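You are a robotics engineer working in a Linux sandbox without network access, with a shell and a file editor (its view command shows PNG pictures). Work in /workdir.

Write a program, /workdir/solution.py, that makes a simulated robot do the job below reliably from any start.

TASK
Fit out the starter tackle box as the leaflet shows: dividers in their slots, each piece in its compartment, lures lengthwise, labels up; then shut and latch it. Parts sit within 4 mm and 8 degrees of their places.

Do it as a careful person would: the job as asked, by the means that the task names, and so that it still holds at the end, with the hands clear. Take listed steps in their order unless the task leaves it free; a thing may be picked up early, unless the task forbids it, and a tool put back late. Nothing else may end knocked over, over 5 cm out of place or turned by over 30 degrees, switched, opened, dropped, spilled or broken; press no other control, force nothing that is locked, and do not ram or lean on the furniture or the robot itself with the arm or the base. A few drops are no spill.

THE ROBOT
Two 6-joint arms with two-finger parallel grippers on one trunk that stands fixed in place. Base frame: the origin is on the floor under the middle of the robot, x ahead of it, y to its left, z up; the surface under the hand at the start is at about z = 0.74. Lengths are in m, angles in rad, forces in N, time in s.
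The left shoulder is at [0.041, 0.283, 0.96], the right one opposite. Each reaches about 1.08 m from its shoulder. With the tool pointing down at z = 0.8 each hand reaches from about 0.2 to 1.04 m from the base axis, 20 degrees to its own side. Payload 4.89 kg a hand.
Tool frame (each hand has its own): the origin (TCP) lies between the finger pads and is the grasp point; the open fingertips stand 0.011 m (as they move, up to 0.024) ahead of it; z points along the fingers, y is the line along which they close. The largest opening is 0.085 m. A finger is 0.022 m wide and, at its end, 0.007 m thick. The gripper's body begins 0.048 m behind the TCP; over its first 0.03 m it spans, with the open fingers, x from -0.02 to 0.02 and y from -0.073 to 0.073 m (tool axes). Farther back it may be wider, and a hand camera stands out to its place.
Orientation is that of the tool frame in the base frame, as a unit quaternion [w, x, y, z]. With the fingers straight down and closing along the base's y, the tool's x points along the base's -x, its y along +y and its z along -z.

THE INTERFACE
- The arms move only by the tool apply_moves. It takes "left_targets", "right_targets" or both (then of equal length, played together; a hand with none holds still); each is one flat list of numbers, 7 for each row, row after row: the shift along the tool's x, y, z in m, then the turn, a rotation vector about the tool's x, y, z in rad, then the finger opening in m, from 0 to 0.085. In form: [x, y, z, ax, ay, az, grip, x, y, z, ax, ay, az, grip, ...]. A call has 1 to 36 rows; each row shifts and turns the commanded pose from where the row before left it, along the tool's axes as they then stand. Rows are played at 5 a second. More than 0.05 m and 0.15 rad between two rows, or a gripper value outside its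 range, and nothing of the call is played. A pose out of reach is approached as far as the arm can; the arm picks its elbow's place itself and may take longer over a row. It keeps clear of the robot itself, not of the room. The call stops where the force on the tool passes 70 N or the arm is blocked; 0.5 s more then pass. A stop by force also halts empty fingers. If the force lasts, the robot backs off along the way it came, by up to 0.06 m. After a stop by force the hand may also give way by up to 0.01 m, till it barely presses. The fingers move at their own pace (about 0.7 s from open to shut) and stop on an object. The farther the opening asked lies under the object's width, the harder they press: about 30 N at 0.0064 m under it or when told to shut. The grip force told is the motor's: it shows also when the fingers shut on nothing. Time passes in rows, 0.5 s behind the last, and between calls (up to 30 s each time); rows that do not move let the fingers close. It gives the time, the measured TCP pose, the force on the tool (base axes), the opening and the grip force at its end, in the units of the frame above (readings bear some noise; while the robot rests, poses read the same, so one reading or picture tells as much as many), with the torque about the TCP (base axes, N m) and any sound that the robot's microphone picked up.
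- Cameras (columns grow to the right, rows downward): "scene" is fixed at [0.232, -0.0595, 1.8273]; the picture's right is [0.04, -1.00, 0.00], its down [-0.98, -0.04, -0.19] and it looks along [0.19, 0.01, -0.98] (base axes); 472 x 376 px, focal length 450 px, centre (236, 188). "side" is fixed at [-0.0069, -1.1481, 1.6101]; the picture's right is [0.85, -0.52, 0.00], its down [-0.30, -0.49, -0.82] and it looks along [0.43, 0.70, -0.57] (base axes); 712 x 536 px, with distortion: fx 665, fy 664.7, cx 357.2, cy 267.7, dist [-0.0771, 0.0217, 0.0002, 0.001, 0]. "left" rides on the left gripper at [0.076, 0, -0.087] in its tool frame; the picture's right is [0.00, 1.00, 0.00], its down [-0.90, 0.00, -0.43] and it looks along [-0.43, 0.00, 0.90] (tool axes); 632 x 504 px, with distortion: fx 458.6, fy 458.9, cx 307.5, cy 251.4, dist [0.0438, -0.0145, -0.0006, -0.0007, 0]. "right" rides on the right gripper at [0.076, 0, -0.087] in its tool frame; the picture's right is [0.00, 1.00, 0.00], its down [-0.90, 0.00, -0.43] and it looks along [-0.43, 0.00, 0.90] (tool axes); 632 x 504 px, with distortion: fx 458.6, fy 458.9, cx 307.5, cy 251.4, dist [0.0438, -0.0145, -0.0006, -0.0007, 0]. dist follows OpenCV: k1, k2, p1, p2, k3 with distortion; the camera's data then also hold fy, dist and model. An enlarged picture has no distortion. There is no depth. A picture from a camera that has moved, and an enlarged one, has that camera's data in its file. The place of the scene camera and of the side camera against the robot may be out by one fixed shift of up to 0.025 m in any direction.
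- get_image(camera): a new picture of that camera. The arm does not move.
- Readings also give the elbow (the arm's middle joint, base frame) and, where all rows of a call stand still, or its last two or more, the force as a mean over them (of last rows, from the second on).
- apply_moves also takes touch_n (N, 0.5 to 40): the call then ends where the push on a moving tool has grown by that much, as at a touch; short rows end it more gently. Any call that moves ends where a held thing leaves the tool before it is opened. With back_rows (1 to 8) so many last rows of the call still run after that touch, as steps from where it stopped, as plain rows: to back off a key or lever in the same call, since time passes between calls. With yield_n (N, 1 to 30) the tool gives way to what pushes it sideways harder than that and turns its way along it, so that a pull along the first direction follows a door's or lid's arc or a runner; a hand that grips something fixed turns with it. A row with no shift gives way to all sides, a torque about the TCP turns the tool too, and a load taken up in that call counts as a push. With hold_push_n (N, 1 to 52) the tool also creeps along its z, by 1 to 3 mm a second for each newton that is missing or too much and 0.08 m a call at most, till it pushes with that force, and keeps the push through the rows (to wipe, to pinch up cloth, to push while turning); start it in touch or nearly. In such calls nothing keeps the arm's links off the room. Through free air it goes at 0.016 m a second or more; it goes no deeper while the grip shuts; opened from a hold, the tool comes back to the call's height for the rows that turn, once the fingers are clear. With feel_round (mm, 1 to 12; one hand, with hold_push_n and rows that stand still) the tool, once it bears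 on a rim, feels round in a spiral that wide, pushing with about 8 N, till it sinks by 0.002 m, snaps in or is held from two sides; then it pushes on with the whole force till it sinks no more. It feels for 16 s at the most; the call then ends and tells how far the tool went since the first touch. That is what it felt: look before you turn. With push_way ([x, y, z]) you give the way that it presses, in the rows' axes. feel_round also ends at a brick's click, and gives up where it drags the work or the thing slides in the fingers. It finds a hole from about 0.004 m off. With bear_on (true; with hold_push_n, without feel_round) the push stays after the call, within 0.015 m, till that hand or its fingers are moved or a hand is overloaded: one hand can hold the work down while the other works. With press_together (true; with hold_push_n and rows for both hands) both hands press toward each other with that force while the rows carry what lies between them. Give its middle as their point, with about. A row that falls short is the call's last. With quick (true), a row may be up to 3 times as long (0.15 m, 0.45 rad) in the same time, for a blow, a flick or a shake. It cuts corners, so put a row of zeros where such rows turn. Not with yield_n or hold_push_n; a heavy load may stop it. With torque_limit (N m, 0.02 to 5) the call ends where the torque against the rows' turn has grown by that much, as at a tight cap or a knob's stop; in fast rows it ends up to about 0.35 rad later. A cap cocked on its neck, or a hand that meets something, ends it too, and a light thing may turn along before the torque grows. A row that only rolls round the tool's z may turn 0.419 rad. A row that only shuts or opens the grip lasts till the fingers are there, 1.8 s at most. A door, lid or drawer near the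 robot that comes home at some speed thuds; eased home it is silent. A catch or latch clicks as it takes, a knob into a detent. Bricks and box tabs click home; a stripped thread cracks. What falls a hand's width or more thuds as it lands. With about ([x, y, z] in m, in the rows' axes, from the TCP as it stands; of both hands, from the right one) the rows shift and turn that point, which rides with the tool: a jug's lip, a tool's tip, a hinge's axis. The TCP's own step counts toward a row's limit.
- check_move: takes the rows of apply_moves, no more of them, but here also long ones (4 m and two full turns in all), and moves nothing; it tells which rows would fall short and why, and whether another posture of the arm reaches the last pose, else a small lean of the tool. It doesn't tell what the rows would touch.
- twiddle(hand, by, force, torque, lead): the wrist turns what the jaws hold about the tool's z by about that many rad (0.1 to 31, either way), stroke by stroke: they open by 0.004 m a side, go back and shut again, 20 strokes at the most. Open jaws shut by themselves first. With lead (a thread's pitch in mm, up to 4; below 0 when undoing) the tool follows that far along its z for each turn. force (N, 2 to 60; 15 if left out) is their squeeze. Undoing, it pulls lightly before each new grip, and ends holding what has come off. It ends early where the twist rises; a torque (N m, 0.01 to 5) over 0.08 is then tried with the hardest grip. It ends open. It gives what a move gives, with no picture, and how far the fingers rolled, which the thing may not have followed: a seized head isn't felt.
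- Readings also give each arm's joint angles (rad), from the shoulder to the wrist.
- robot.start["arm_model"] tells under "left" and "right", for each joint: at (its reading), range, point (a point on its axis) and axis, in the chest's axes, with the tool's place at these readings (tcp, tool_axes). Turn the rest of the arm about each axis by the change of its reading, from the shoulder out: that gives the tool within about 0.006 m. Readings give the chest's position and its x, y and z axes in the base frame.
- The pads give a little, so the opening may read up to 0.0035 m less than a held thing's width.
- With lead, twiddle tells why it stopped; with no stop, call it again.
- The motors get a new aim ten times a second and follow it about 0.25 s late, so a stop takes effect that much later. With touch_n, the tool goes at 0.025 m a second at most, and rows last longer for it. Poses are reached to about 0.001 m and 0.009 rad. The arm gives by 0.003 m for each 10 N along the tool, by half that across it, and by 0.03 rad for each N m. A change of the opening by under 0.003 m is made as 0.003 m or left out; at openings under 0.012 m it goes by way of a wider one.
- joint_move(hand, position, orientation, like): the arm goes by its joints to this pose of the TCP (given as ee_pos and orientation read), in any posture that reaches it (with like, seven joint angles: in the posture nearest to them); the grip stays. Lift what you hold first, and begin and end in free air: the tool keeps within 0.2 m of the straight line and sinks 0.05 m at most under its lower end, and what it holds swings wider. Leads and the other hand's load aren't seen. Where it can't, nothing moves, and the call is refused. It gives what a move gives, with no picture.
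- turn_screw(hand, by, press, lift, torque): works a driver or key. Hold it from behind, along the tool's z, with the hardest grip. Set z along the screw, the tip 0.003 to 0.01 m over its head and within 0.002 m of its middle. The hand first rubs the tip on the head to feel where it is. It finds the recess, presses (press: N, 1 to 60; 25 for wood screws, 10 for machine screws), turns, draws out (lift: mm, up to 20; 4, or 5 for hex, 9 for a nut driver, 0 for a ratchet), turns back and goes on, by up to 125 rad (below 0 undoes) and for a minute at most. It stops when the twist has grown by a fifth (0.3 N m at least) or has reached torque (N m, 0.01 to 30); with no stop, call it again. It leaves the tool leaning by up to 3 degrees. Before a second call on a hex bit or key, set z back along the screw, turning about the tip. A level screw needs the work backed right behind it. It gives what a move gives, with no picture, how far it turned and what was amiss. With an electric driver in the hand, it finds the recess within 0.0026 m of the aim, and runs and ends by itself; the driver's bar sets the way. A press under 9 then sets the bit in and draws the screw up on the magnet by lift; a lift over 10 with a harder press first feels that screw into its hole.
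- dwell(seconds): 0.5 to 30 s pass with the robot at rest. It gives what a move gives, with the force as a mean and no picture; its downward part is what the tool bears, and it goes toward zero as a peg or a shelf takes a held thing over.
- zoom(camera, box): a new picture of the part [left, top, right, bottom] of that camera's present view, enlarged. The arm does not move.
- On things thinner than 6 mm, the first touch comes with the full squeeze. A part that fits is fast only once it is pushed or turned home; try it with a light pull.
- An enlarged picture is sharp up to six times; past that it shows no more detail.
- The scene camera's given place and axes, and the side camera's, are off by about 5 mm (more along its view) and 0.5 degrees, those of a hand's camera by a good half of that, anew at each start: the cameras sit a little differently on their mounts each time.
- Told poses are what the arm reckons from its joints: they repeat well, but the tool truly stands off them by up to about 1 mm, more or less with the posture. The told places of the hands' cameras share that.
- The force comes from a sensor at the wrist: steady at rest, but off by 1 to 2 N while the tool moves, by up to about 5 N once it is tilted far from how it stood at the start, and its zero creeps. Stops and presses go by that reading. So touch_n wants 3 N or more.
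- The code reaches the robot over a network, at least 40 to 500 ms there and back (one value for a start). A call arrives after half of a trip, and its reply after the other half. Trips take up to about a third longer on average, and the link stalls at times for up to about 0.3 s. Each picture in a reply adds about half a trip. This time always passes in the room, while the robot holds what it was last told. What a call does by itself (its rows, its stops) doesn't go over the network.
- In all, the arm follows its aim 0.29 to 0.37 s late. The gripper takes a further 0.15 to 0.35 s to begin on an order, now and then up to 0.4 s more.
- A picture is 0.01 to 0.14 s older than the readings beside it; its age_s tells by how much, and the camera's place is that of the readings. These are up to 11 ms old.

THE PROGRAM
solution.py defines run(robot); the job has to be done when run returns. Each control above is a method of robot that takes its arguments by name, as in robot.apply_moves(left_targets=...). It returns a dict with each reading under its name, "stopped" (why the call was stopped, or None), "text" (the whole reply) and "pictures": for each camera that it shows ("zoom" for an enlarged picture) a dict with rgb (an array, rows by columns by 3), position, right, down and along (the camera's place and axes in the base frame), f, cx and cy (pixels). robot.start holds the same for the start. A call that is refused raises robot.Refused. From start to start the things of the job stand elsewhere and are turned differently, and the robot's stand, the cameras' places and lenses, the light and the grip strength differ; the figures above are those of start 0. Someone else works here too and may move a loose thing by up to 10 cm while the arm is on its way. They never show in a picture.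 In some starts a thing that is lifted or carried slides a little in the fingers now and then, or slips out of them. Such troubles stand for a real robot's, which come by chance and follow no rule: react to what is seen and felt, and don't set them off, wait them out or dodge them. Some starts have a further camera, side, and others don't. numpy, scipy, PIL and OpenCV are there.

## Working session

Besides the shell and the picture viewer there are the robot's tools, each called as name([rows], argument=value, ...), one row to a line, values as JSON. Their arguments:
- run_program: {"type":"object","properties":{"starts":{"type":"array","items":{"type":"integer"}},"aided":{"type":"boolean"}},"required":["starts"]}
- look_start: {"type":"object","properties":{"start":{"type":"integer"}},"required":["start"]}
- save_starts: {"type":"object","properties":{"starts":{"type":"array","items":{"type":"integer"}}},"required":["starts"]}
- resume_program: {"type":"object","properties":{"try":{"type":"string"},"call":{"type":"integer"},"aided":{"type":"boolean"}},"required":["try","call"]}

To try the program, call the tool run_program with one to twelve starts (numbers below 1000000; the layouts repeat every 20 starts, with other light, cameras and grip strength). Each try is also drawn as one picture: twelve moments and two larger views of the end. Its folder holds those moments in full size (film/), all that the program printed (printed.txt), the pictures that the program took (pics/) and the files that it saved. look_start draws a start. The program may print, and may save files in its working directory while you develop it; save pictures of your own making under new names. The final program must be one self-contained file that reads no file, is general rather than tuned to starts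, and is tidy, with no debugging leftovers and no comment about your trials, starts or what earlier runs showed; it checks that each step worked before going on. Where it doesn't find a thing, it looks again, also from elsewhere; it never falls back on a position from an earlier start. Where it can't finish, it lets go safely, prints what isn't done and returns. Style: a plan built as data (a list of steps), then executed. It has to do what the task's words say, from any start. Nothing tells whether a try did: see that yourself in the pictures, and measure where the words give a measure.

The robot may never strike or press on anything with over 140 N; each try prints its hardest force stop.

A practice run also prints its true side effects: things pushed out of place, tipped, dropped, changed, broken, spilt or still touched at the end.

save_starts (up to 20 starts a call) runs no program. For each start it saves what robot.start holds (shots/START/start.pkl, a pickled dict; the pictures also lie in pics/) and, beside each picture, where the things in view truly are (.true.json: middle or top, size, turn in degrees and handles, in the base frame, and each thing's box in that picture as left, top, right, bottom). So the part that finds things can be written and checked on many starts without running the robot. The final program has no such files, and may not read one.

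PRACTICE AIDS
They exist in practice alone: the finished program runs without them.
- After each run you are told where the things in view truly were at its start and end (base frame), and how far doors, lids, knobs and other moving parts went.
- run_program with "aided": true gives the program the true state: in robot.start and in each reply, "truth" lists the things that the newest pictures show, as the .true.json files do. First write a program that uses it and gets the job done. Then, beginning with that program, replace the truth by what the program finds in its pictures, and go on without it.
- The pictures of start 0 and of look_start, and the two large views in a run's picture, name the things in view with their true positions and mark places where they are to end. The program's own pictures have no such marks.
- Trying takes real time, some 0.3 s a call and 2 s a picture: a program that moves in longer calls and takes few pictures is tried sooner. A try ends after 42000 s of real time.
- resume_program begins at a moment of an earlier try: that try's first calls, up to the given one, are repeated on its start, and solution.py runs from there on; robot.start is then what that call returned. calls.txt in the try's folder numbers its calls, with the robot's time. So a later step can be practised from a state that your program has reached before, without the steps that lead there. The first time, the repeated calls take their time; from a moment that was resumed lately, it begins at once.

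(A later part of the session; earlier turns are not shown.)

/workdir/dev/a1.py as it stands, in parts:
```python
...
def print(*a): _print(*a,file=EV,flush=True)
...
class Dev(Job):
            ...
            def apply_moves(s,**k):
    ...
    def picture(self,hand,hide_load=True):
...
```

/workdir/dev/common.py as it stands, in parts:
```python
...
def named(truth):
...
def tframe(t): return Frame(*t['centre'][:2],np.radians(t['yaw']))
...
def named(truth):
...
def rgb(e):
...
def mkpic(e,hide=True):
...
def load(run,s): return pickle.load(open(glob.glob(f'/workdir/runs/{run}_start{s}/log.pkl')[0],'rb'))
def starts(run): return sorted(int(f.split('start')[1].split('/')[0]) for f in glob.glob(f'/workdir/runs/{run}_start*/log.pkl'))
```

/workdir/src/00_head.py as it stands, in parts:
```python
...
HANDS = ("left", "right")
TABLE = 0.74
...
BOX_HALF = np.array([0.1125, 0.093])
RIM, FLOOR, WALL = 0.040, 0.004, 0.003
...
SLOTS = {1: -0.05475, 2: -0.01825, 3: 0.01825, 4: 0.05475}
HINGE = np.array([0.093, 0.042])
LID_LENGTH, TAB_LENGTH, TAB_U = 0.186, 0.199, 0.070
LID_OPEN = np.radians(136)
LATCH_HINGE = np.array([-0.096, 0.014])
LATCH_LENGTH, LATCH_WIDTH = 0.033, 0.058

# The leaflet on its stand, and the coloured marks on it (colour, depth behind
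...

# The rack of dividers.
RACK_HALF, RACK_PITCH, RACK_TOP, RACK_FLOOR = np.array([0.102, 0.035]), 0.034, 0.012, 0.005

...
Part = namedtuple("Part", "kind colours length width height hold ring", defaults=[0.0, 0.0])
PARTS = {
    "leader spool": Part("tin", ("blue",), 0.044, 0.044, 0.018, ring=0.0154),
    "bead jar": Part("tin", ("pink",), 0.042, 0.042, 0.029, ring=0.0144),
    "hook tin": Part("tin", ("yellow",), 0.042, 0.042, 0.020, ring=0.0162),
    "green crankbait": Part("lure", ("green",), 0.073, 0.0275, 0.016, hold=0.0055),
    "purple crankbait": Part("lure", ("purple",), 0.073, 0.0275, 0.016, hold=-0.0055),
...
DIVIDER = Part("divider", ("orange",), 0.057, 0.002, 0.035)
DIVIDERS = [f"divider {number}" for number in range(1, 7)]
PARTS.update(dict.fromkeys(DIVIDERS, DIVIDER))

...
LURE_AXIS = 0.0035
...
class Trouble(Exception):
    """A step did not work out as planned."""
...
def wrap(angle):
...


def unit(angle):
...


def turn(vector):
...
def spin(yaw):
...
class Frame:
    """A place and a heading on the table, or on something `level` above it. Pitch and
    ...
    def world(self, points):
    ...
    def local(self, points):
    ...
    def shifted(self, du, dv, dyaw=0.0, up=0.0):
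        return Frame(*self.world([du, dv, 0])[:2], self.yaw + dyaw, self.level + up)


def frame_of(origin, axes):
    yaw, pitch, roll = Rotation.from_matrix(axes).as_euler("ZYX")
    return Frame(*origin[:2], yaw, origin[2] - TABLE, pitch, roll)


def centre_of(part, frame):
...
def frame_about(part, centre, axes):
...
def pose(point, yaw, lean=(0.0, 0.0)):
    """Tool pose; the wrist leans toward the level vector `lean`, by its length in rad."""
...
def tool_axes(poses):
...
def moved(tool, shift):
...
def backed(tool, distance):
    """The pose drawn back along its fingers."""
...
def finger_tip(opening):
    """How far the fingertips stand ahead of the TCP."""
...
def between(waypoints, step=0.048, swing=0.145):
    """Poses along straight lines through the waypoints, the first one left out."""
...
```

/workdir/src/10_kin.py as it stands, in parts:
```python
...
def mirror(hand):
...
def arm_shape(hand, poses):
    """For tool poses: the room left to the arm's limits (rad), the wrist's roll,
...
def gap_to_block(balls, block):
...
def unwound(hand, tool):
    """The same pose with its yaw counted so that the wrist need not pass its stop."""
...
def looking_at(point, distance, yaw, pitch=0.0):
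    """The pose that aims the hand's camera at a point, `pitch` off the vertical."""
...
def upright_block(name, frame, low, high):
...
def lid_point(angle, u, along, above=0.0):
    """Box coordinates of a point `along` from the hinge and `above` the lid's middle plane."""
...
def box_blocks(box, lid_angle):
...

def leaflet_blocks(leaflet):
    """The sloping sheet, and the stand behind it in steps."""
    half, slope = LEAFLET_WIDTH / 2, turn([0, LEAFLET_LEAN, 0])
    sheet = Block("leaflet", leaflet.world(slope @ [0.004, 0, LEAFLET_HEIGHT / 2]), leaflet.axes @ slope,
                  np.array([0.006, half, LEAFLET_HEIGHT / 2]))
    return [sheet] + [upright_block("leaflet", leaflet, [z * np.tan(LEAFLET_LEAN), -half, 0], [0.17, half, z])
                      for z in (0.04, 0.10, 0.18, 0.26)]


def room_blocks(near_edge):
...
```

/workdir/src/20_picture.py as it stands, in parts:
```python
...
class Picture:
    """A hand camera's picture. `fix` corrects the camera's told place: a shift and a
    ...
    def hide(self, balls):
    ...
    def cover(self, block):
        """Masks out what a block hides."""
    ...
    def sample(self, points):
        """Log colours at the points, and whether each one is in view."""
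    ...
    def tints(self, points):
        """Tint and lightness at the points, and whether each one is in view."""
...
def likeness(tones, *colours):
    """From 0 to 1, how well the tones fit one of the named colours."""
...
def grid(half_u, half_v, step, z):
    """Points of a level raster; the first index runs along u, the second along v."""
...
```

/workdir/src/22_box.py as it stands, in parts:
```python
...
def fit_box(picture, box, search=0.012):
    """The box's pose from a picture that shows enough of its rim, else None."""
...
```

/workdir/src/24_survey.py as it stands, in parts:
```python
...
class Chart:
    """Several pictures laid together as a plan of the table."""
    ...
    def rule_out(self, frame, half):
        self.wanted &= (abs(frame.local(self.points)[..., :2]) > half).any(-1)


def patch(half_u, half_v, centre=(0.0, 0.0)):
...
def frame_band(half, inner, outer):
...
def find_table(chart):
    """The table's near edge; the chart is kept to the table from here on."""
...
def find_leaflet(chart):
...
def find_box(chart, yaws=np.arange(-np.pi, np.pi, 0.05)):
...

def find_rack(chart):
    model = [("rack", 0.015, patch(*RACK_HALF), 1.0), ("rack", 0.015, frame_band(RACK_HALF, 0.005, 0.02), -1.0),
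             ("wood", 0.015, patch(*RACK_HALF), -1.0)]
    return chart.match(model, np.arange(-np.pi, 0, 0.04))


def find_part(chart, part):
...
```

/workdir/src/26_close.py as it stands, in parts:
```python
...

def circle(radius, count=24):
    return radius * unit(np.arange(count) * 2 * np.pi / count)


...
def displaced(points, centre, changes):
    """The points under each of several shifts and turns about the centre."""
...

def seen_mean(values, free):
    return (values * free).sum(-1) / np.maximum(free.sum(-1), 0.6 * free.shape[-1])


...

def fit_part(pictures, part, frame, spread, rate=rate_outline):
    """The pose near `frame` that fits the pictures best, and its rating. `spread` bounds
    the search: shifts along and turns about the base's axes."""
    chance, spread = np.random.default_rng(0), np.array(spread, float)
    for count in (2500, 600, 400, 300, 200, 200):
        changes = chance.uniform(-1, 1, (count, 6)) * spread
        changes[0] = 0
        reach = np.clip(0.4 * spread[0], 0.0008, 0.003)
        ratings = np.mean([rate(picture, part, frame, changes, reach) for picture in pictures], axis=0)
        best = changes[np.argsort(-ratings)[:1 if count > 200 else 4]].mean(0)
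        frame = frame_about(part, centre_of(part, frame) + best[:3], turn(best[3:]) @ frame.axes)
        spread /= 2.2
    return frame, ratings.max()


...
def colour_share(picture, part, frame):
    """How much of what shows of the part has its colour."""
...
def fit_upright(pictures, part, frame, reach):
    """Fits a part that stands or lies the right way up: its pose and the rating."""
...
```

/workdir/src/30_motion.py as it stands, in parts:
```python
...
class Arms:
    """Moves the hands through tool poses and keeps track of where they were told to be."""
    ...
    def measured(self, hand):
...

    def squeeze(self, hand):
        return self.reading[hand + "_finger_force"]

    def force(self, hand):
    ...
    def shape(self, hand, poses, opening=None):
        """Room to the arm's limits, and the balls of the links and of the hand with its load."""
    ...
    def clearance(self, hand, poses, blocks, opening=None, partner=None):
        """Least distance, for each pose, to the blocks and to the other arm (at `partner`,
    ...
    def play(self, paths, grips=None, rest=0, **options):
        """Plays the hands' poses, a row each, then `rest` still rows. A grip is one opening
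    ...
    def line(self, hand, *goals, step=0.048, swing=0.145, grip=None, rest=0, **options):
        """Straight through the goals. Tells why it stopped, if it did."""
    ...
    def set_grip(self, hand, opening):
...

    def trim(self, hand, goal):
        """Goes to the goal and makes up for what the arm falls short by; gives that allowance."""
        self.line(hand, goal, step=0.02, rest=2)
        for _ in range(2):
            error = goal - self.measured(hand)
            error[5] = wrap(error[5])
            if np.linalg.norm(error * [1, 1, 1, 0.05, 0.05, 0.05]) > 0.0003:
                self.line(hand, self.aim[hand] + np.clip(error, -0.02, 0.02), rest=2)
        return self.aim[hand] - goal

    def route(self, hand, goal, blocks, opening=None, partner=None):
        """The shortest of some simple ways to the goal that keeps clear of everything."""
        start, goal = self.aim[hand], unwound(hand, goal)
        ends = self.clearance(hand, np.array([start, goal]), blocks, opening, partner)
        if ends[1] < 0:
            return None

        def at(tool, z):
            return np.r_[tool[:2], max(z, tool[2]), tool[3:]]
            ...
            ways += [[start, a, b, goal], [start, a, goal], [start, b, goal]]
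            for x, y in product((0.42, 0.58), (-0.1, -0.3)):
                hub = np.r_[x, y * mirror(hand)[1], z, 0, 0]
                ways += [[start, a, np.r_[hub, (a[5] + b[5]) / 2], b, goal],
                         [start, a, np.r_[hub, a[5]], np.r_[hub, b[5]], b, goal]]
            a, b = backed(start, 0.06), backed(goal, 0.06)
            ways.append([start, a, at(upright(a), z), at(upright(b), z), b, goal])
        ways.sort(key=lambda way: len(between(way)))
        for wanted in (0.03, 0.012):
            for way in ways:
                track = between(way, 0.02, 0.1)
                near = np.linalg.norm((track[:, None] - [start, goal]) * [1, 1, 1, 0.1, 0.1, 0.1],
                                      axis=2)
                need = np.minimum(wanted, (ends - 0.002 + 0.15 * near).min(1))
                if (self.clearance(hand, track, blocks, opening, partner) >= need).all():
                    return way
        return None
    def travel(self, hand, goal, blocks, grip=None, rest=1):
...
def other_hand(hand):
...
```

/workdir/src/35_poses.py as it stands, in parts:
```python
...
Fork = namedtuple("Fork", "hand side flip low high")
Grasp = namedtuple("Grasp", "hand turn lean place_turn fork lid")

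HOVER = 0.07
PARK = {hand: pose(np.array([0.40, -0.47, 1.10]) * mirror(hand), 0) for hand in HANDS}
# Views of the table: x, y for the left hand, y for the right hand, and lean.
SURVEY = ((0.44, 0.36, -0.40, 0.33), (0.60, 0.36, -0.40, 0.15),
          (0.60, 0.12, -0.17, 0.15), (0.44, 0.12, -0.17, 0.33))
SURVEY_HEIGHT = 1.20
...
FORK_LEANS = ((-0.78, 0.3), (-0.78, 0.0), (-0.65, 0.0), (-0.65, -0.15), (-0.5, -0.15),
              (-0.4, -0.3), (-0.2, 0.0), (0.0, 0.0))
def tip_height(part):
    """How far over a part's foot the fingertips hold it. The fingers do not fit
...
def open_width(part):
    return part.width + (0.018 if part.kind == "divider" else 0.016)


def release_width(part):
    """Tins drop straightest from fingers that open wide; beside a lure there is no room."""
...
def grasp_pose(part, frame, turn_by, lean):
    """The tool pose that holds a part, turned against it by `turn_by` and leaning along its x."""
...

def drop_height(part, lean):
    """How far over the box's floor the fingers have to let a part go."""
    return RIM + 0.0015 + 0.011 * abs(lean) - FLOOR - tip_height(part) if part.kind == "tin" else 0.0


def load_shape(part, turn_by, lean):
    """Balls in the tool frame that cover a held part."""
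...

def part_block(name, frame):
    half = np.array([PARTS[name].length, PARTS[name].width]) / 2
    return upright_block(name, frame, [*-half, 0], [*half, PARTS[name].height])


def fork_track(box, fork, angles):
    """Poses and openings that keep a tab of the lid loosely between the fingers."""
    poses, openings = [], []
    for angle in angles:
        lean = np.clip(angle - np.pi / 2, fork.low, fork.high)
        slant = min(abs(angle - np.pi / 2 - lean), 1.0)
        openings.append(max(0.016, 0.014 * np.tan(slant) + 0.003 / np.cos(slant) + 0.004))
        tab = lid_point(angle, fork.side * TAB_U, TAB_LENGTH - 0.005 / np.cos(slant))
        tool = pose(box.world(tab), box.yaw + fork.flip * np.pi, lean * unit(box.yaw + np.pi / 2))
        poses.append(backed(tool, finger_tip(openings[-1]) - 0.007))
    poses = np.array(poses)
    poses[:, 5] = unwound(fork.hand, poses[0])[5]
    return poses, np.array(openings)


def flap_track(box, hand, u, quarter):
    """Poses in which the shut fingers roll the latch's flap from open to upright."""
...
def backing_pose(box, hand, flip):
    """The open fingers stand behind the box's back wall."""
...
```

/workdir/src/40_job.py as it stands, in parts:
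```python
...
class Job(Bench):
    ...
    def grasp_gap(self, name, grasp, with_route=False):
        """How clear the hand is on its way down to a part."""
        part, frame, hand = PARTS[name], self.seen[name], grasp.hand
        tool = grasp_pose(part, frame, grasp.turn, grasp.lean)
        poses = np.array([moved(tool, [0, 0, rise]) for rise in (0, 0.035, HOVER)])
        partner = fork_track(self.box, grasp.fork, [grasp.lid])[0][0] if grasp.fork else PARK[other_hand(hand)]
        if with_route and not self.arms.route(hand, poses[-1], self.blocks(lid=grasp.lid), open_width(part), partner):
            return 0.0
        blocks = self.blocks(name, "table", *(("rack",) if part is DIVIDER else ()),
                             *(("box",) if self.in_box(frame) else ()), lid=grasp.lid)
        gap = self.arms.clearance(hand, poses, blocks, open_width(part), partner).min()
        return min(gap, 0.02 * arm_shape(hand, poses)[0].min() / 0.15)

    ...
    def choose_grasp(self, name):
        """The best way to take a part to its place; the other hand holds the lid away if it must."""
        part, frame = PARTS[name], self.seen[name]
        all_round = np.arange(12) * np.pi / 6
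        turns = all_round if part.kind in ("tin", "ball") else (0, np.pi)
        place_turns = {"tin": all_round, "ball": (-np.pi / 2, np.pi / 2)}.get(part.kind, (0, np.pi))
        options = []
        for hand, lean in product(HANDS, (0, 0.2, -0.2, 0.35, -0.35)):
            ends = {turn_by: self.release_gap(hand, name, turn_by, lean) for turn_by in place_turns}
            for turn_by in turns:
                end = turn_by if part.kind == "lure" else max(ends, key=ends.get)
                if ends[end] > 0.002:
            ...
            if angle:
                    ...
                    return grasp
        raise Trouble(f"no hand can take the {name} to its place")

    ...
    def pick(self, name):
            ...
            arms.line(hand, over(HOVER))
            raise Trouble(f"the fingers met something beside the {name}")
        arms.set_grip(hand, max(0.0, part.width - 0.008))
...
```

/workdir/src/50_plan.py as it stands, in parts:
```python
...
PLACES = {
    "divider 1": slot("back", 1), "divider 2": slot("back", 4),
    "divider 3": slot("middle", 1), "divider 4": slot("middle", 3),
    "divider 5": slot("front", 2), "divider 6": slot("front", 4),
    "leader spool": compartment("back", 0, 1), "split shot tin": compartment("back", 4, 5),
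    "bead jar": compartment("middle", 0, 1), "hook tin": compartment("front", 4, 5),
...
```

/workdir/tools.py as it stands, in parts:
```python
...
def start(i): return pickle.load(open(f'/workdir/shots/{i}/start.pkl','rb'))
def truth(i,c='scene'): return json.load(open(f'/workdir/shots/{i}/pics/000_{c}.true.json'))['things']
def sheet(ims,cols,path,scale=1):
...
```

```bash
cd /workdir && python - <<'E'
import re
p='src/00_head.py'; s=open(p).read()
s=s.replace('HINGE = np.array([0.093, 0.042])\nLID_LENGTH, TAB_LENGTH, TAB_U = 0.186, 0.199, 0.070','HINGE = np.array([0.094, 0.042])\nTAB_LENGTH, TAB_U = 0.199, 0.070')
s=s.replace('LATCH_LENGTH, LATCH_WIDTH = 0.033, 0.058\n','')
s=s.replace('DIVIDERS = [','LID = Part("lid", ("white",), *2 * BOX_HALF, 0.004)\nDIVIDERS = [')
open(p,'w').write(s)
p='src/26_close.py'; s=open(p).read()
s=s.replace('def fit_part(','''def rate_border(picture, part, frame, changes, reach):
    """For each change of the pose, from -1 to 1: does the lid's white border show?"""
    corners = np.array([[-1, -1], [1, -1], [1, 1], [-1, 1], [-1, -1]]) * (BOX_HALF - 0.002)
    corners = frame.world(np.c_[corners, np.full(5, 0.75 * part.height)])
    sides = np.repeat(np.diff(corners, axis=0), 16, axis=0)
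    border = np.repeat(corners[:4], 16, axis=0) + sides * np.tile(np.linspace(0.03, 0.97, 16), 4)[:, None]
    across = np.cross(sides, border - picture.position)
    across *= (0.003 + reach) / np.linalg.norm(across, axis=1, keepdims=True)
    probes = border + np.array([0, -1, 1])[:, None, None] * across
    tint, light, free = picture.tints(displaced(probes, centre_of(part, frame), changes))
    white = light - np.linalg.norm(tint, axis=-1)
    rating = np.clip((white[:, 0] - white[:, 1:].max(1)) / 0.25, -0.3, 1)
    return seen_mean(rating, free.all(1), 0.25)


def fit_part(''')
s=s.replace('''def seen_mean(values, free):
    return (values * free).sum(-1) / np.maximum(free.sum(-1), 0.6 * free.shape[-1])''','''def seen_mean(values, free, least=0.6):
    """The mean over what is in view, lowered if that is less than the share `least`."""
    return (values * free).sum(-1) / np.maximum(free.sum(-1), least * free.shape[-1])''')
s+='''
def lid_frame(box, angle):
    centre = box.world(lid_point(angle, 0, HINGE[0]))
    return frame_about(LID, centre, box.axes @ turn([-angle, 0, 0]))


def lid_rating(picture, box, angle):
    """How well the lid shows at about that angle."""
    spread = [0.004, 0.004, 0.004, 0.04, 0.04, 0.04]
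    return fit_part([picture], LID, lid_frame(box, angle), spread, rate_border)[1]


def fit_shut_box(picture, box, reach):
    """The shut box's pose from its lid, else None."""
    lid, rating = fit_part([picture], LID, lid_frame(box, 0.0), [reach, reach, 0, 0, 0, 4 * reach], rate_border)
    return Frame(*lid.xy, lid.yaw) if rating > 0.6 else None


def shows(picture, colour, points):
    """The share of the points that have the colour."""
    tones, free = picture.tones(points)
    return seen_mean(likeness(tones, colour), free)


def is_latched(picture, box):
    hook, flap = (box.world(grid(0.02, 0.001, 0.001, z).reshape(-1, 3) + [0, v, 0])
                  for v, z in ((-0.091, 0.047), (-0.119, 0.018)))
    return shows(picture, "orange", hook) > 0.5 > shows(picture, "orange", flap)


'''
open(p,'w').write(s)
E
cat > dev/t_lid.py <<'E'
exec(open('/workdir/dev/common.py').read())
rng=np.random.default_rng(0)
for s in starts('020'):
    L=load('020',s); print(s,end=' ')
    for e in [e for e in L if e['name'] in('look_at_box',)][-1:]+[e for e in L if e['name']=='shut_lid'][:2]:
        p=mkpic(e); B=Frame(*e['box']); print('[%.1f] %.2f/%.2f/%.2f'%(e['lid'],lid_rating(p,B,e['lid']),lid_rating(p,B,LID_OPEN if e['lid']<2 else 1.5),lid_rating(p,B,0)),end=' ')
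    for e in [e for e in L if e['name']=='shut_view']:
        p=mkpic(e); B=tframe(named(e['truth'])['box']); g=B.shifted(*rng.uniform(-.015,.015,2),rng.uniform(-.04,.04)); b=fit_shut_box(p,g,.02)
        print('|',b and (B.local(b.origin)[:2]*1e3).round(1),'%.2f'%lid_rating(p,B,0),b and is_latched(p,b),end=' ')
    print()
E
python dev/t_lid.py
```

```text
100 [2.4] 0.88/0.94/0.60 [1.0] 0.86/0.29/0.68 [0.4] 0.87/0.47/0.81 | [1.4 0.6] 0.91 False | [0.6 1.2] 0.80 True 
102 [2.4] 0.88/0.88/0.49 [1.0] 0.75/0.22/0.69 [0.4] 0.76/0.19/0.58 | [-1.8  1.9] 0.98 False | [-1.   1.5] 0.82 True 
103 [2.4] 1.00/0.83/0.57 [1.0] 0.96/0.38/0.77 [0.4] 0.93/0.48/0.63 | [0.2 0.9] 0.97 False | [-0.1  1.9] 0.84 True 
104 [2.4] 0.64/0.64/0.39 [1.0] 0.52/0.38/0.27 [0.4] 0.91/0.44/0.64 | [-0.5  1.8] 0.99 False | [0.3 1.5] 0.84 True 
105 [2.4] 1.00/0.92/0.38 [1.0] 0.76/0.32/0.42 [0.4] 0.98/0.50/0.42 | [-1.3 -1.4] 0.93 False | [-0.9 -0.9] 0.81 True 
106 [2.4] 1.00/0.97/0.46 
107 [2.4] 0.42/0.42/0.18 
108 [2.4] 0.75/0.75/0.37 [1.0] 0.90/0.19/0.63 [0.4] 0.87/0.47/0.63 | None 0.23 None | None 0.33 None 
109 [2.4] 1.00/0.82/0.52 [1.0] 0.97/0.37/0.60 [0.4] 1.00/0.46/0.63 | [-1.8  0. ] 0.93 False | [-1.8  0.6] 0.81 True 
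110 [2.4] 0.97/0.91/0.31 [1.0] 0.95/0.39/0.73 [0.4] 0.95/0.36/0.81 | [0.7 1.3] 0.96 False | [-0.3  1.8] 0.87 True 
111 [2.4] 0.69/0.69/0.45 [1.0] 0.64/0.26/0.30 [0.4] 0.81/0.43/0.56 | [-0.7  0.8] 0.91 False | [-1.3  0.8] 0.79 True 
112 [2.4] 1.00/0.92/0.47 [1.0] 1.00/0.40/0.86 [0.4] 1.00/0.59/0.72 | [-0.1  1.1] 0.92 False | [0.5 0.7] 0.80 True 
```

```bash
cd /workdir && cat > v/s.py <<'E'
exec(open('/workdir/dev/common.py').read())
ims=[rgb(e) for e in load('020',108) if e['name']=='shut_view']+[rgb([e for e in load('020',107) if e['name']=='look_at_box'][-1])]
L=load('020',112); E=[e for e in L if e['part']=='divider 2']; print([(e['name'],round(e['time'])) for e in E]); ims+=[rgb(e) for e in E if e['name']=='held'][:1]
E=[e for e in L if e['part']=='divider 3' and e['name']=='locate']; ims+=[rgb(e) for e in E[:2]]
tools.sheet(ims,3,'/workdir/v/a.png',.8)
E
python v/s.py
```

```text
[('run', 129), ('locate', 136), ('locate', 138), ('locate', 141), ('held', 152), ('run', 152)]
```

View /workdir/v/a.png

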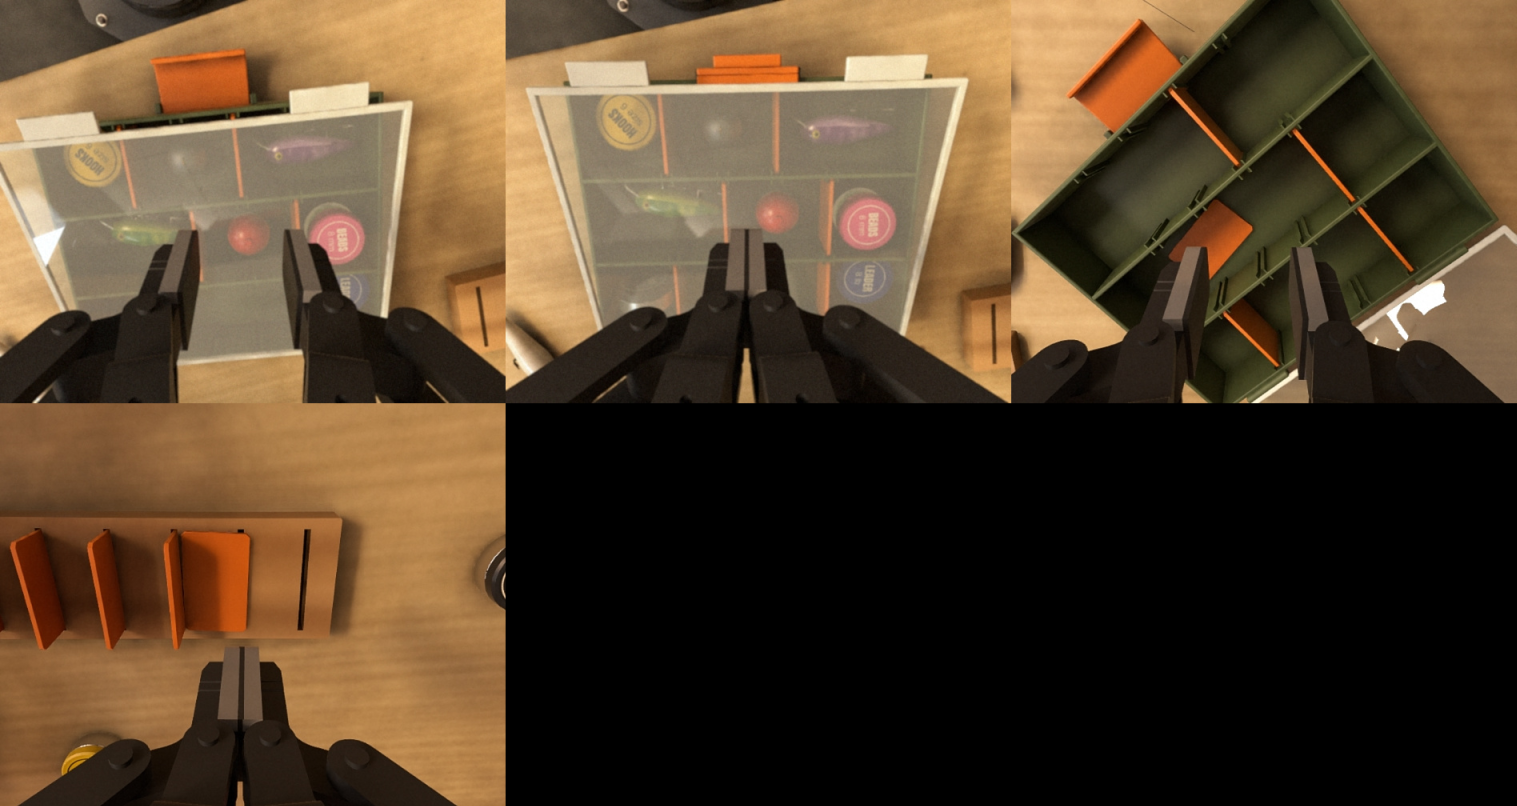

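```bash
cd /workdir && cp -r src v/src_old && python - <<'E'
def sub(p,a,b):
    s=open(p).read(); assert a in s,(p,a); open(p,'w').write(s.replace(a,b))
p='src/00_head.py'
sub(p,'''# The rack of dividers.
RACK_HALF, RACK_PITCH, RACK_TOP, RACK_FLOOR = np.array([0.102, 0.035]), 0.034, 0.012, 0.005''',
'''# The rack of dividers, and a wooden bar that is only in the way.
RACK_HALF, RACK_PITCH, RACK_TOP, RACK_FLOOR = np.array([0.102, 0.035]), 0.034, 0.016, 0.005
BAR_HALF = np.array([0.060, 0.0175])''')
sub(p,'''PARTS = {
    "leader''','''PIECES = {
    "leader''')
sub(p,'PARTS.update(dict.fromkeys(DIVIDERS, DIVIDER))','PARTS = {**PIECES, **dict.fromkeys(DIVIDERS, DIVIDER)}')
sub(p,'''def frame_of(''','''    def covers(self, points, half):
        return (abs(self.local(points)[..., :2]) < half).all(-1)

    @property
    def upright(self):
        return self.axes[2, 2] > 0.9


def frame_of(''')
sub(p,'''self.level + up)


    def covers''','''self.level + up)

    def covers''')
p='src/24_survey.py'
sub(p,'self.wanted &= (abs(frame.local(self.points)[..., :2]) > half).any(-1)','self.wanted &= ~Frame(*frame.xy, frame.yaw).covers(self.points, half)')
sub(p,'''def find_rack(chart):
    model = [("rack", 0.015, patch(*RACK_HALF), 1.0), ("rack", 0.015, frame_band(RACK_HALF, 0.005, 0.02), -1.0),
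             ("wood", 0.015, patch(*RACK_HALF), -1.0)]''','''def find_wooden(chart, half):
    """The rack or the bar, whose wood is redder than the table's."""
    model = [("rack", 0.015, patch(*half), 1.0), ("rack", 0.015, frame_band(half, 0.005, 0.02), -1.0),
             ("wood", 0.015, patch(*half), -1.0)]''')
p='src/26_close.py'
sub(p,'''    corners = np.array([[-1, -1], [1, -1], [1, 1], [-1, 1], [-1, -1]]) * (BOX_HALF - 0.002)
    corners = frame.world(np.c_[corners, np.full(5, 0.75 * part.height)])
    sides = np.repeat(np.diff(corners, axis=0), 16, axis=0)
    border = np.repeat(corners[:4], 16, axis=0) + sides * np.tile(np.linspace(0.03, 0.97, 16), 4)[:, None]''',
'''    corners = np.array([[-1, 1], [-1, -1], [1, -1], [1, 1]]) * (BOX_HALF - 0.002)
    corners = frame.world(np.c_[corners, np.full(4, 0.75 * part.height)])
    sides = np.repeat(np.diff(corners, axis=0), 16, axis=0)
    border = np.repeat(corners[:3], 16, axis=0) + sides * np.tile(np.linspace(0.03, 0.97, 16), 3)[:, None]''')
sub(p,'''    rating = np.clip((white[:, 0] - white[:, 1:].max(1)) / 0.25, -0.3, 1)''','''    rating = np.clip((white[:, 0] - np.maximum(white[:, 1:].max(1), -0.9)) / 0.25, -0.3, 1)''')
sub(p,'''def lid_frame(''','''
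def recognise(pictures, part, frame, reach):
    """The pose of a part that is the right way up within reach of `frame`, else None."""
    frame, rating = fit_upright(pictures, part, frame, reach)
    share = np.mean([colour_share(picture, part, frame) for picture in pictures])
    least_rating, least_share = LEAST_FIT[part.kind]
    return frame if rating > least_rating and share > least_share else None


def lid_frame(''')
sub(p,'''def circle(''','''# The least rating, and the least share of its colour, by which a part is recognised.
LEAST_FIT = {"tin": (0.3, 0.2), "lure": (0.45, 0.4), "ball": (0.25, 0.3), "divider": (0.4, 0.65)}


def circle(''')
p='src/30_motion.py'
s=open(p).read(); a=s.index('    def trim('); b=s.index('    def route(')
s=s[:a]+'''    def rise(self, hand, height, **options):
        return self.line(hand, moved(self.aim[hand], [0, 0, height]), **options)

    def feel_in(self, hand):
        """Presses down and feels round until what the hand holds sinks in."""
        still = [0, 0, 0, 0, 0, 0, self.grip[hand]]
        self.reading = self.robot.apply_moves(**{hand + "_targets": still * 2}, hold_push_n=8, feel_round=5,
                                              push_way=(-tool_axes(self.aim[hand])[2]).tolist())
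        self.aim[hand][:3] = self.measured(hand)[:3]

'''+s[b:]
open(p,'w').write(s)
sub(p,'''    def squeeze(self, hand):
        return self.reading[hand + "_finger_force"]
''','''    def holds(self, hand):
        return self.gap(hand) > 0.0012 and self.reading[hand + "_finger_force"] > 6
''')
sub(p,'for wanted in (0.03, 0.012):','for wanted in (0.03, 0.012, 0.005):')
p='src/35_poses.py'
sub(p,'Grasp = namedtuple("Grasp", "hand turn lean place_turn fork lid")','Grasp = namedtuple("Grasp", "name hand turn lean fork lid", defaults=[None, LID_OPEN])')
sub(p,'''(0.60, 0.12, -0.17, 0.15), (0.44''','''(0.62, 0.24, -0.30, -0.2), (0.60, 0.12, -0.17, 0.15), (0.44''')
sub(p,'''    return part.width + (0.018 if part.kind == "divider" else 0.016)''','''    return part.width + {"divider": 0.018, "lure": 0.022}.get(part.kind, 0.016)''')
sub(p,'''def drop_height(''','''def place_turns(part, turn_by, lean):
    """The turns against its place with which a part can be put there. Beside a lure the
    fingers must not lean toward the ribs."""
    if part.kind == "lure":
        toward_head = lean * np.cos(turn_by)
        return [turn_by] if (toward_head * part.hold >= 0 if part.hold else abs(lean) < 0.17) else []
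    return {"tin": ALL_ROUND, "ball": (-np.pi / 2, np.pi / 2), "divider": (0, np.pi)}[part.kind]


def drop_height(''')
sub(p,'HOVER = 0.07\n','HOVER = 0.07\nALL_ROUND = np.arange(12) * np.pi / 6\nLEANS = (0, 0.15, -0.15, 0.35, -0.35)\n')
sub(p,'''def part_block(name, frame):''','''def fingertip_pose(point, yaw, lean):
    """The pose in which the lowest edge of the shut fingers is at a point's height."""
    return backed(pose(point + [0, 0, 0.011 * abs(lean)], yaw, lean * unit(yaw)), finger_tip(0))


def part_block(name, frame):''')
sub(p,'TAB_LENGTH - 0.005 / np.cos(slant))','TAB_LENGTH - 0.005 / np.cos(slant) - 0.004 * np.sin(slant))')
p='src/10_kin.py'
sub(p,'''def leaflet_blocks(''','''def wall_blocks(box):
    """The box's walls one by one, for fingers that reach inside."""
    half_u, half_v = BOX_HALF - WALL / 2
    walls = [([-half_u, v], [half_u, v]) for v in (-half_v, -0.0305, 0.0305, half_v)]
    walls += [([u, -half_v], [u, half_v]) for u in (-half_u, half_u)]
    return [upright_block("wall", box, [*np.array(a) - WALL / 2, 0], [*np.array(b) + WALL / 2, RIM])
            for a, b in walls]


def leaflet_blocks(''')
E
cat > src/40_bench.py <<'E'
# ---------------------------------------------------------------- looking

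class Bench:
    """What is known of the table, and the ways of looking at it."""

    def __init__(self, robot):
        self.robot, self.arms = robot, Arms(robot)
        self.fix = {hand: np.zeros(6) for hand in HANDS}
        self.wood = dict.fromkeys(HANDS)
        self.table = self.leaflet = self.box = self.rack = self.bar = None
        self.lid, self.fork = LID_OPEN, None
        self.seen, self.last_seen = {}, {}

    def blocks(self, *left_out, lid=None):
        """Everything that the arms have to keep clear of."""
        blocks = room_blocks(self.table[0].xy[0] - self.table[1][0]) + leaflet_blocks(self.leaflet)
        blocks += box_blocks(self.box, self.lid if lid is None else lid)
        blocks += [upright_block("rack", frame, [*-half, 0], [*half, RACK_TOP])
                   for frame, half in ((self.rack, RACK_HALF), (self.bar, BAR_HALF)) if frame]
        blocks += [part_block(name, frame) for name, frame in self.seen.items() if not self.in_box(frame)]
        return [block for block in blocks if block.name not in left_out]

    def in_box(self, frame):
        return bool(self.box.covers(frame.origin, BOX_HALF))

    def ground(self, frame):
        """How high over the table a thing lies at that place."""
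        if self.rack and self.rack.covers(frame.origin, RACK_HALF):
            return RACK_TOP
        return FLOOR if self.in_box(frame) else 0.0

    def place(self, name):
        u, v, yaw = PLACES[name]
        return self.box.shifted(u, v, yaw, FLOOR)

    def lose(self, name, frame):
        self.seen.pop(name, None)
        self.last_seen[name] = frame

    # ------------------------------------------------------------ getting about

    def go(self, hand, goal, *left_out, grip=None, rest=2):
        self.arms.travel(hand, goal, self.blocks(*left_out), grip, rest)

    def park(self, hand):
        busy = self.fork and self.fork.hand == hand
        if not busy and np.linalg.norm((self.arms.aim[hand] - PARK[hand])[:3]) > 0.02:
            self.go(hand, PARK[hand], rest=0)

    def first_clear(self, hand, poses, *left_out, opening=None):
        """The first of the poses that the hand can get to, if any."""
        blocks = self.blocks(*left_out)
        return next((tool for tool in poses if self.arms.clearance(hand, tool, blocks, opening)[0] > 0.003
                     and self.arms.route(hand, tool, blocks, opening)), None)

    def free_hands(self, point):
        """The hands that don't hold the lid, the nearer one first."""
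        hands = [hand for hand in HANDS if not (self.fork and self.fork.hand == hand)]
        return sorted(hands, key=lambda hand: np.linalg.norm(self.arms.aim[hand][:3] - point))

    # ------------------------------------------------------------ taking pictures

    def picture(self, hand):
        arms = self.arms
        picture = Picture(self.robot.get_image(camera=hand)["pictures"][hand], arms.measured(hand),
                          arms.gap(hand), self.fix[hand], arms.load[hand], self.wood[hand])
        self.wood[hand] = picture.table
        return picture

    def view(self, point, distance, pitch=0.3, turn_by=0.0, hand=None):
        """A picture of a point from the nearest clear side, or from `turn_by` farther round."""
        for hand in [hand] if hand else self.free_hands(point):
            self.park(other_hand(hand))
            grip = None if self.arms.holds(hand) else 0.085
            swings = [way * (turn_by + more) for more in (0, 0.8, 1.6, 2.4, 3.1) for way in (1, -1)]
            views = [looking_at(point, distance + farther, self.arms.aim[hand][5] + swing, slant)
                     for farther, slant in ((0, pitch), (0.03, 0.45), (0.08, 0.7)) for swing in swings]
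            tool = self.first_clear(hand, views, opening=grip)
            if tool is not None:
                self.go(hand, tool, grip=grip)
                return self.picture(hand)
        raise Trouble("there is no place to look from")

    def views_of(self, point, distance, count=2):
        return [self.view(point, distance, 0.15, 1.6 * bool(k)) for k in range(count)]

    def views_of_table(self):
        arms, pictures = self.arms, []
        for hand in HANDS if self.box else ():
            self.park(hand)
        for x, *sides, lean in SURVEY:
            paths = {}
            for hand, y in zip(HANDS, sides):
                goal = unwound(hand, pose([x, y, SURVEY_HEIGHT], 0, (lean, 0)))
                risen = moved(arms.aim[hand], [0, 0, SURVEY_HEIGHT - arms.aim[hand][2]])
                paths[hand] = between([arms.aim[hand], risen, goal])
            arms.play(paths, dict.fromkeys(HANDS, 0.085), rest=1)
            pictures += [self.picture(hand) for hand in HANDS]
        return pictures

    def chart(self, pictures):
        """A plan of the table top, without what the leaflet, the lid and the latch hide."""
        hiding = [block for block in self.blocks() if block.name in ("leaflet", "lid", "latch")]
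        for picture, block in product(pictures, hiding):
            picture.cover(block._replace(half=block.half + 0.006))
        chart = Chart(pictures, self.table[0].xy, self.table[1] + 0.03)
        chart.wanted = self.table[0].covers(chart.points, self.table[1] - 0.01)
        for name, frame in self.seen.items():
            if name in PIECES:
                chart.rule_out(frame, footprint(name) + 0.008)
        return chart

    # ------------------------------------------------------------ the first look round

    def survey(self):
        pictures = self.views_of_table()
        chart = Chart(pictures, step=0.004)
        (leaflet, leaflet_score), (box, box_score) = find_leaflet(chart), find_box(chart)
        if leaflet_score < 0.2 or box_score < 0.5:
            raise Trouble("the box or its leaflet is not in sight")
        self.table, self.leaflet, self.box = find_table(chart), leaflet, box
        self.note(self.chart(pictures))

    def note(self, chart):
        """Notes the things that the chart shows and that have no known place yet."""
        if self.rack is None:
            rack, score = find_wooden(chart, RACK_HALF)
            if score > 0.2:
                self.rack = rack
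                self.seen.update({name: rack.shifted((k - 2.5) * RACK_PITCH, 0, np.pi / 2, RACK_FLOOR)
                                  for k, name in enumerate(DIVIDERS)})
        for name, part in PIECES.items():
            frame, score = (None, 0) if name in self.seen else find_part(chart, part)
            if score > 0.3:
                showing = [picture for picture in chart.pictures if picture.sample(frame.origin[None])[1][0]]
                if part.kind == "lure" and showing:
                    frame, _ = fit_upright(showing, part, frame, 0.012)
                self.seen[name] = frame
                chart.rule_out(frame, footprint(name) + 0.008)
        if self.rack and self.bar is None:
            chart.rule_out(self.rack, RACK_HALF + 0.04)
            bar, score = find_wooden(chart, BAR_HALF)
            self.bar = bar if score > 0.3 else None

    def calibrate(self, hand):
        self.park(other_hand(hand))
        views = [pose(self.box.world([*-0.02 * unit(yaw), 0.15]), self.box.yaw + yaw)
                 for yaw in np.arange(4) * np.pi / 2]
        views = sorted((unwound(hand, view) for view in views), key=lambda view: view[5])
        views.insert(2, moved(views[1], spin(views[1][5]) @ [0, 0.05, 0.10]))
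        pictures = []
        for view in views:
            view = self.first_clear(hand, [view, moved(view, [0, 0, 0.04])])
            if view is not None:
                self.go(hand, view, grip=0.085)
                pictures.append(self.picture(hand))
        fix, box, agreeing = calibrate(pictures, self.box)
        if agreeing < 0.7:
            self.seek_box(hand)
            raise Trouble(f"the {hand} camera's views of the box do not agree")
        self.fix[hand], self.box = fix, box

    # ------------------------------------------------------------ keeping track of the box

    def move_box(self, box):
        """What lies in the box goes along with it."""
        for name, frame in self.seen.items():
            if self.in_box(frame):
                self.seen[name] = frame_of(box.world(self.box.local(frame.origin)),
                                           spin(box.yaw - self.box.yaw) @ frame.axes)
        self.box = box

    def follow_box(self, picture, reach=0.005):
        """Updates the box's pose from a picture, if that shows it near where it was."""
        box = fit_box(picture, self.box, reach) if self.lid else fit_shut_box(picture, self.box, reach)
        if box:
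            self.move_box(box)
        return box is not None

    def seek_box(self, hand):
        """Finds the box roughly after it has been moved."""
        chart = Chart([self.view(self.box.origin, 0.46, 0.1, hand=hand)], self.box.xy, (0.3, 0.3))
        box, score = find_box(chart, self.box.yaw + np.arange(-1, 1, 0.03))
        if score > 0.5:
            self.move_box(box)

    def look_at_box(self, hand=None):
        """Finds the box anew from above; gives the picture that shows it."""
        for attempt in range(4):
            picture = self.view(self.box.world([0, -0.01, 0]), 0.28, 0.3, 0.8 * bool(attempt), hand)
            if self.follow_box(picture, 0.012) and self.follow_box(picture, 0.003):
                return picture
            if attempt == 1:
                self.seek_box(hand)
        raise Trouble("the box does not look as it should")

    # ------------------------------------------------------------ keeping track of the parts

    def locate(self, name, pictures, frame, reach):
        """Notes a part's pose if the pictures show it near `frame`, the right way up."""
        frame = recognise(pictures, PARTS[name], frame, reach)
        if frame:
            self.seen[name] = frame
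        return frame is not None

    def examine(self, name, frame):
        """Looks at a place closely, from two sides, and notes the part if it is there."""
        part, pictures = PARTS[name], []
        for turn_by in (0.0, 1.6, 1.6):
            pictures.append(self.view(centre_of(part, frame), 0.20, 0.15, turn_by))
            if self.in_box(frame):
                self.follow_box(pictures[-1])
            enough = part.kind == "tin" or len(pictures) > 1
            if enough and self.locate(name, pictures[-2:], frame, 0.014):
                return True
        self.lose(name, frame)
        return False

    def pick_out(self, name, pictures):
        """Examines the likeliest places for a part in the pictures until it is found."""
        chart = self.chart(pictures)
        for _ in range(3):
            frame, score = find_part(chart, PARTS[name])
            if score < 0.25:
                break
            if self.examine(name, Frame(*frame.xy, frame.yaw, self.ground(frame))):
                return True
            chart.rule_out(frame, footprint(name) + 0.008)
        return False


E
rm src/40_job.py
cat > src/42_lid.py <<'E'
# ---------------------------------------------------------------- the lid and its latch

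class LidWork(Bench):
    """The lid is guided by a tab that lies loosely between the fingers."""

    def forks(self, hands, angle):
        """The ways of guiding the lid to an angle, best first."""
        blocks, found = self.blocks("lid", "box", "latch"), []
        for rank, (low, high) in enumerate(FORK_LEANS):
            for hand, side, flip in product(hands, (-1, 1), (0, 1)):
                fork = Fork(hand, side, flip, low, high)
                poses, _ = fork_track(self.box, fork, np.linspace(LID_OPEN, angle, 9))
                poses = np.r_[[backed(poses[0], 0.05)], poses, [backed(poses[-1], 0.03)]]
                gap = self.arms.clearance(hand, poses, blocks, 0.03, PARK[other_hand(hand)]).min()
                if gap > 0.003:
                    found.append((min(gap, 0.02) * 50 - 0.4 * rank, fork))
        return [fork for _, fork in sorted(found, key=lambda entry: -entry[0])]

    def take_lid(self, angle, fork=None):
        """Takes the lid in a way that allows it to be guided to the angle."""
        fork = fork or next(iter(self.forks(HANDS, angle)), None)
        if fork is None:
            raise Trouble("no hand can guide the lid")
        self.look_at_box(fork.hand)
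        (tool,), (opening,) = fork_track(self.box, fork, [max(self.lid, 0.02)])
        self.go(fork.hand, backed(tool, 0.045), grip=opening, rest=0)
        tool[5] = self.arms.aim[fork.hand][5]
        self.fork = fork
        if self.arms.line(fork.hand, tool, step=0.005, touch_n=4):
            self.leave_lid()
            raise Trouble("the fingers met the lid")

    def swing_lid(self, angle):
        hand = self.fork.hand
        step = 0.07 if max(angle, self.lid) > 0.3 else 0.012
        angles = np.linspace(self.lid, angle, int(abs(angle - self.lid) / step) + 2)[1:]
        poses, openings = fork_track(self.box, self.fork, angles)
        poses[:, 5] = self.arms.aim[hand][5] + wrap(poses[:, 5] - self.arms.aim[hand][5])
        if self.arms.play({hand: poses}, {hand: openings}, rest=1):
            self.leave_lid()
            raise Trouble("the lid did not swing freely")
        self.lid = angle

    def hold_lid(self, angle, fork=None, lowest=None):
        """Brings the lid to an angle, and sees that it has come along."""
        self.take_lid(angle if lowest is None else lowest, fork)
        self.swing_lid(angle)
        picture = self.picture(self.fork.hand)
        if lid_rating(picture, self.box, angle) < lid_rating(picture, self.box, LID_OPEN):
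            self.leave_lid()
            raise Trouble("the lid did not come along")

    def leave_lid(self):
        """Draws the fingers off the tab; the lid is then either shut or laid back."""
        hand, self.fork = self.fork.hand, None
        self.arms.line(hand, backed(self.arms.aim[hand], 0.045), step=0.012)
        self.lid = LID_OPEN if self.lid > 0.3 else 0.0

    def lay_lid_back(self):
        if self.fork:
            hand = self.fork.hand
            self.park(other_hand(hand))
            self.swing_lid(LID_OPEN)
            self.leave_lid()
            self.park(hand)

    def views_behind_box(self):
        """Pictures of the table where the open lid hangs over it."""
        self.hold_lid(np.radians(60))
        return [self.view(self.box.world([u, 0.18, 0]), 0.36, 0.0, 1.6 * (u > 0)) for u in (-0.04, 0.04)]

    def survey_behind_box(self):
        """Looks under the lid if anything may be hidden there."""
        shade = self.box.shifted(0, 0.17)
        if self.rack and shade.covers(self.rack.world(grid(*RACK_HALF, 0.017, 0)), (0.12, 0.08)).any():
            self.rack = None
        if self.rack is None or len(self.seen) < len(PARTS):
            self.note(self.chart(self.views_behind_box()))
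            self.lay_lid_back()
        if self.rack is None:
            self.note(self.chart(self.views_of_table()))
        if self.rack is None:
            raise Trouble("the rack is not in sight")

    def shut_lid(self):
        if self.lid:
            self.hold_lid(1.0, lowest=0.0)
            self.swing_lid(0.2)
            self.swing_lid(0.01)
            self.leave_lid()
        self.look_at_box()

    def choose_latching(self):
        blocks, rated = self.blocks("box", "latch", "lid", "table"), []
        for hand, u, quarter, flip in product(HANDS, (0, -0.015, 0.015), range(4), (0, 1)):
            track, backing = flap_track(self.box, hand, u, quarter), backing_pose(self.box, other_hand(hand), flip)
            pushed = np.r_[track[::4], [moved(track[0], -0.006 * self.box.axes[:, 1])]]
            gap = min(self.arms.clearance(hand, pushed, blocks, 0, backing).min(),
                      self.arms.clearance(other_hand(hand), backing, blocks, 0.07, track[-1]).min())
            rated.append((min(gap, 0.025) - 0.4 * abs(u), gap, hand, track, backing))
        _, gap, hand, track, backing = max(rated, key=lambda entry: entry[0])
        if gap < -0.005:
            raise Trouble("there is no room for both hands at the latch")
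        return hand, track, backing

    def press_latch(self, hand, track):
        """Feels for the flap's end, rolls the flap up and pushes it till it clicks."""
        arms, inward = self.arms, self.box.axes[:, 1]
        self.go(hand, moved(track[0], -0.005 * inward + [0, 0, 0.06]), grip=0.0, rest=0)
        arms.line(hand, moved(track[0], -0.005 * inward), step=0.005, touch_n=4)
        if arms.line(hand, moved(track[0], 0.006 * inward), step=0.001, touch_n=3):
            track[:, :3] += ((arms.aim[hand] - track[0])[:3] @ inward) * inward
        track[:, :3] += 0.002 * inward
        arms.line(hand, *track[:14], step=0.004, rest=1)
        arms.line(hand, moved(arms.aim[hand], -0.006 * inward), moved(track[-1], -0.012 * inward))
        arms.line(hand, moved(track[-1], -0.002 * inward), step=0.003, rest=1)
        for _ in range(12):
            if "click" in arms.reading["text"] or np.linalg.norm(arms.force(hand)) > 55:
                break
            arms.line(hand, moved(arms.aim[hand], 0.002 * inward), rest=1)
        arms.line(hand, moved(arms.aim[hand], -0.008 * inward + [0, 0, 0.012]), step=0.003)
        arms.rise(hand, 0.05)

    def latch(self):
        """One hand stands behind the box while the other presses the latch."""
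        if is_latched(self.look_at_box(), self.box):
            return
        hand, track, backing = self.choose_latching()
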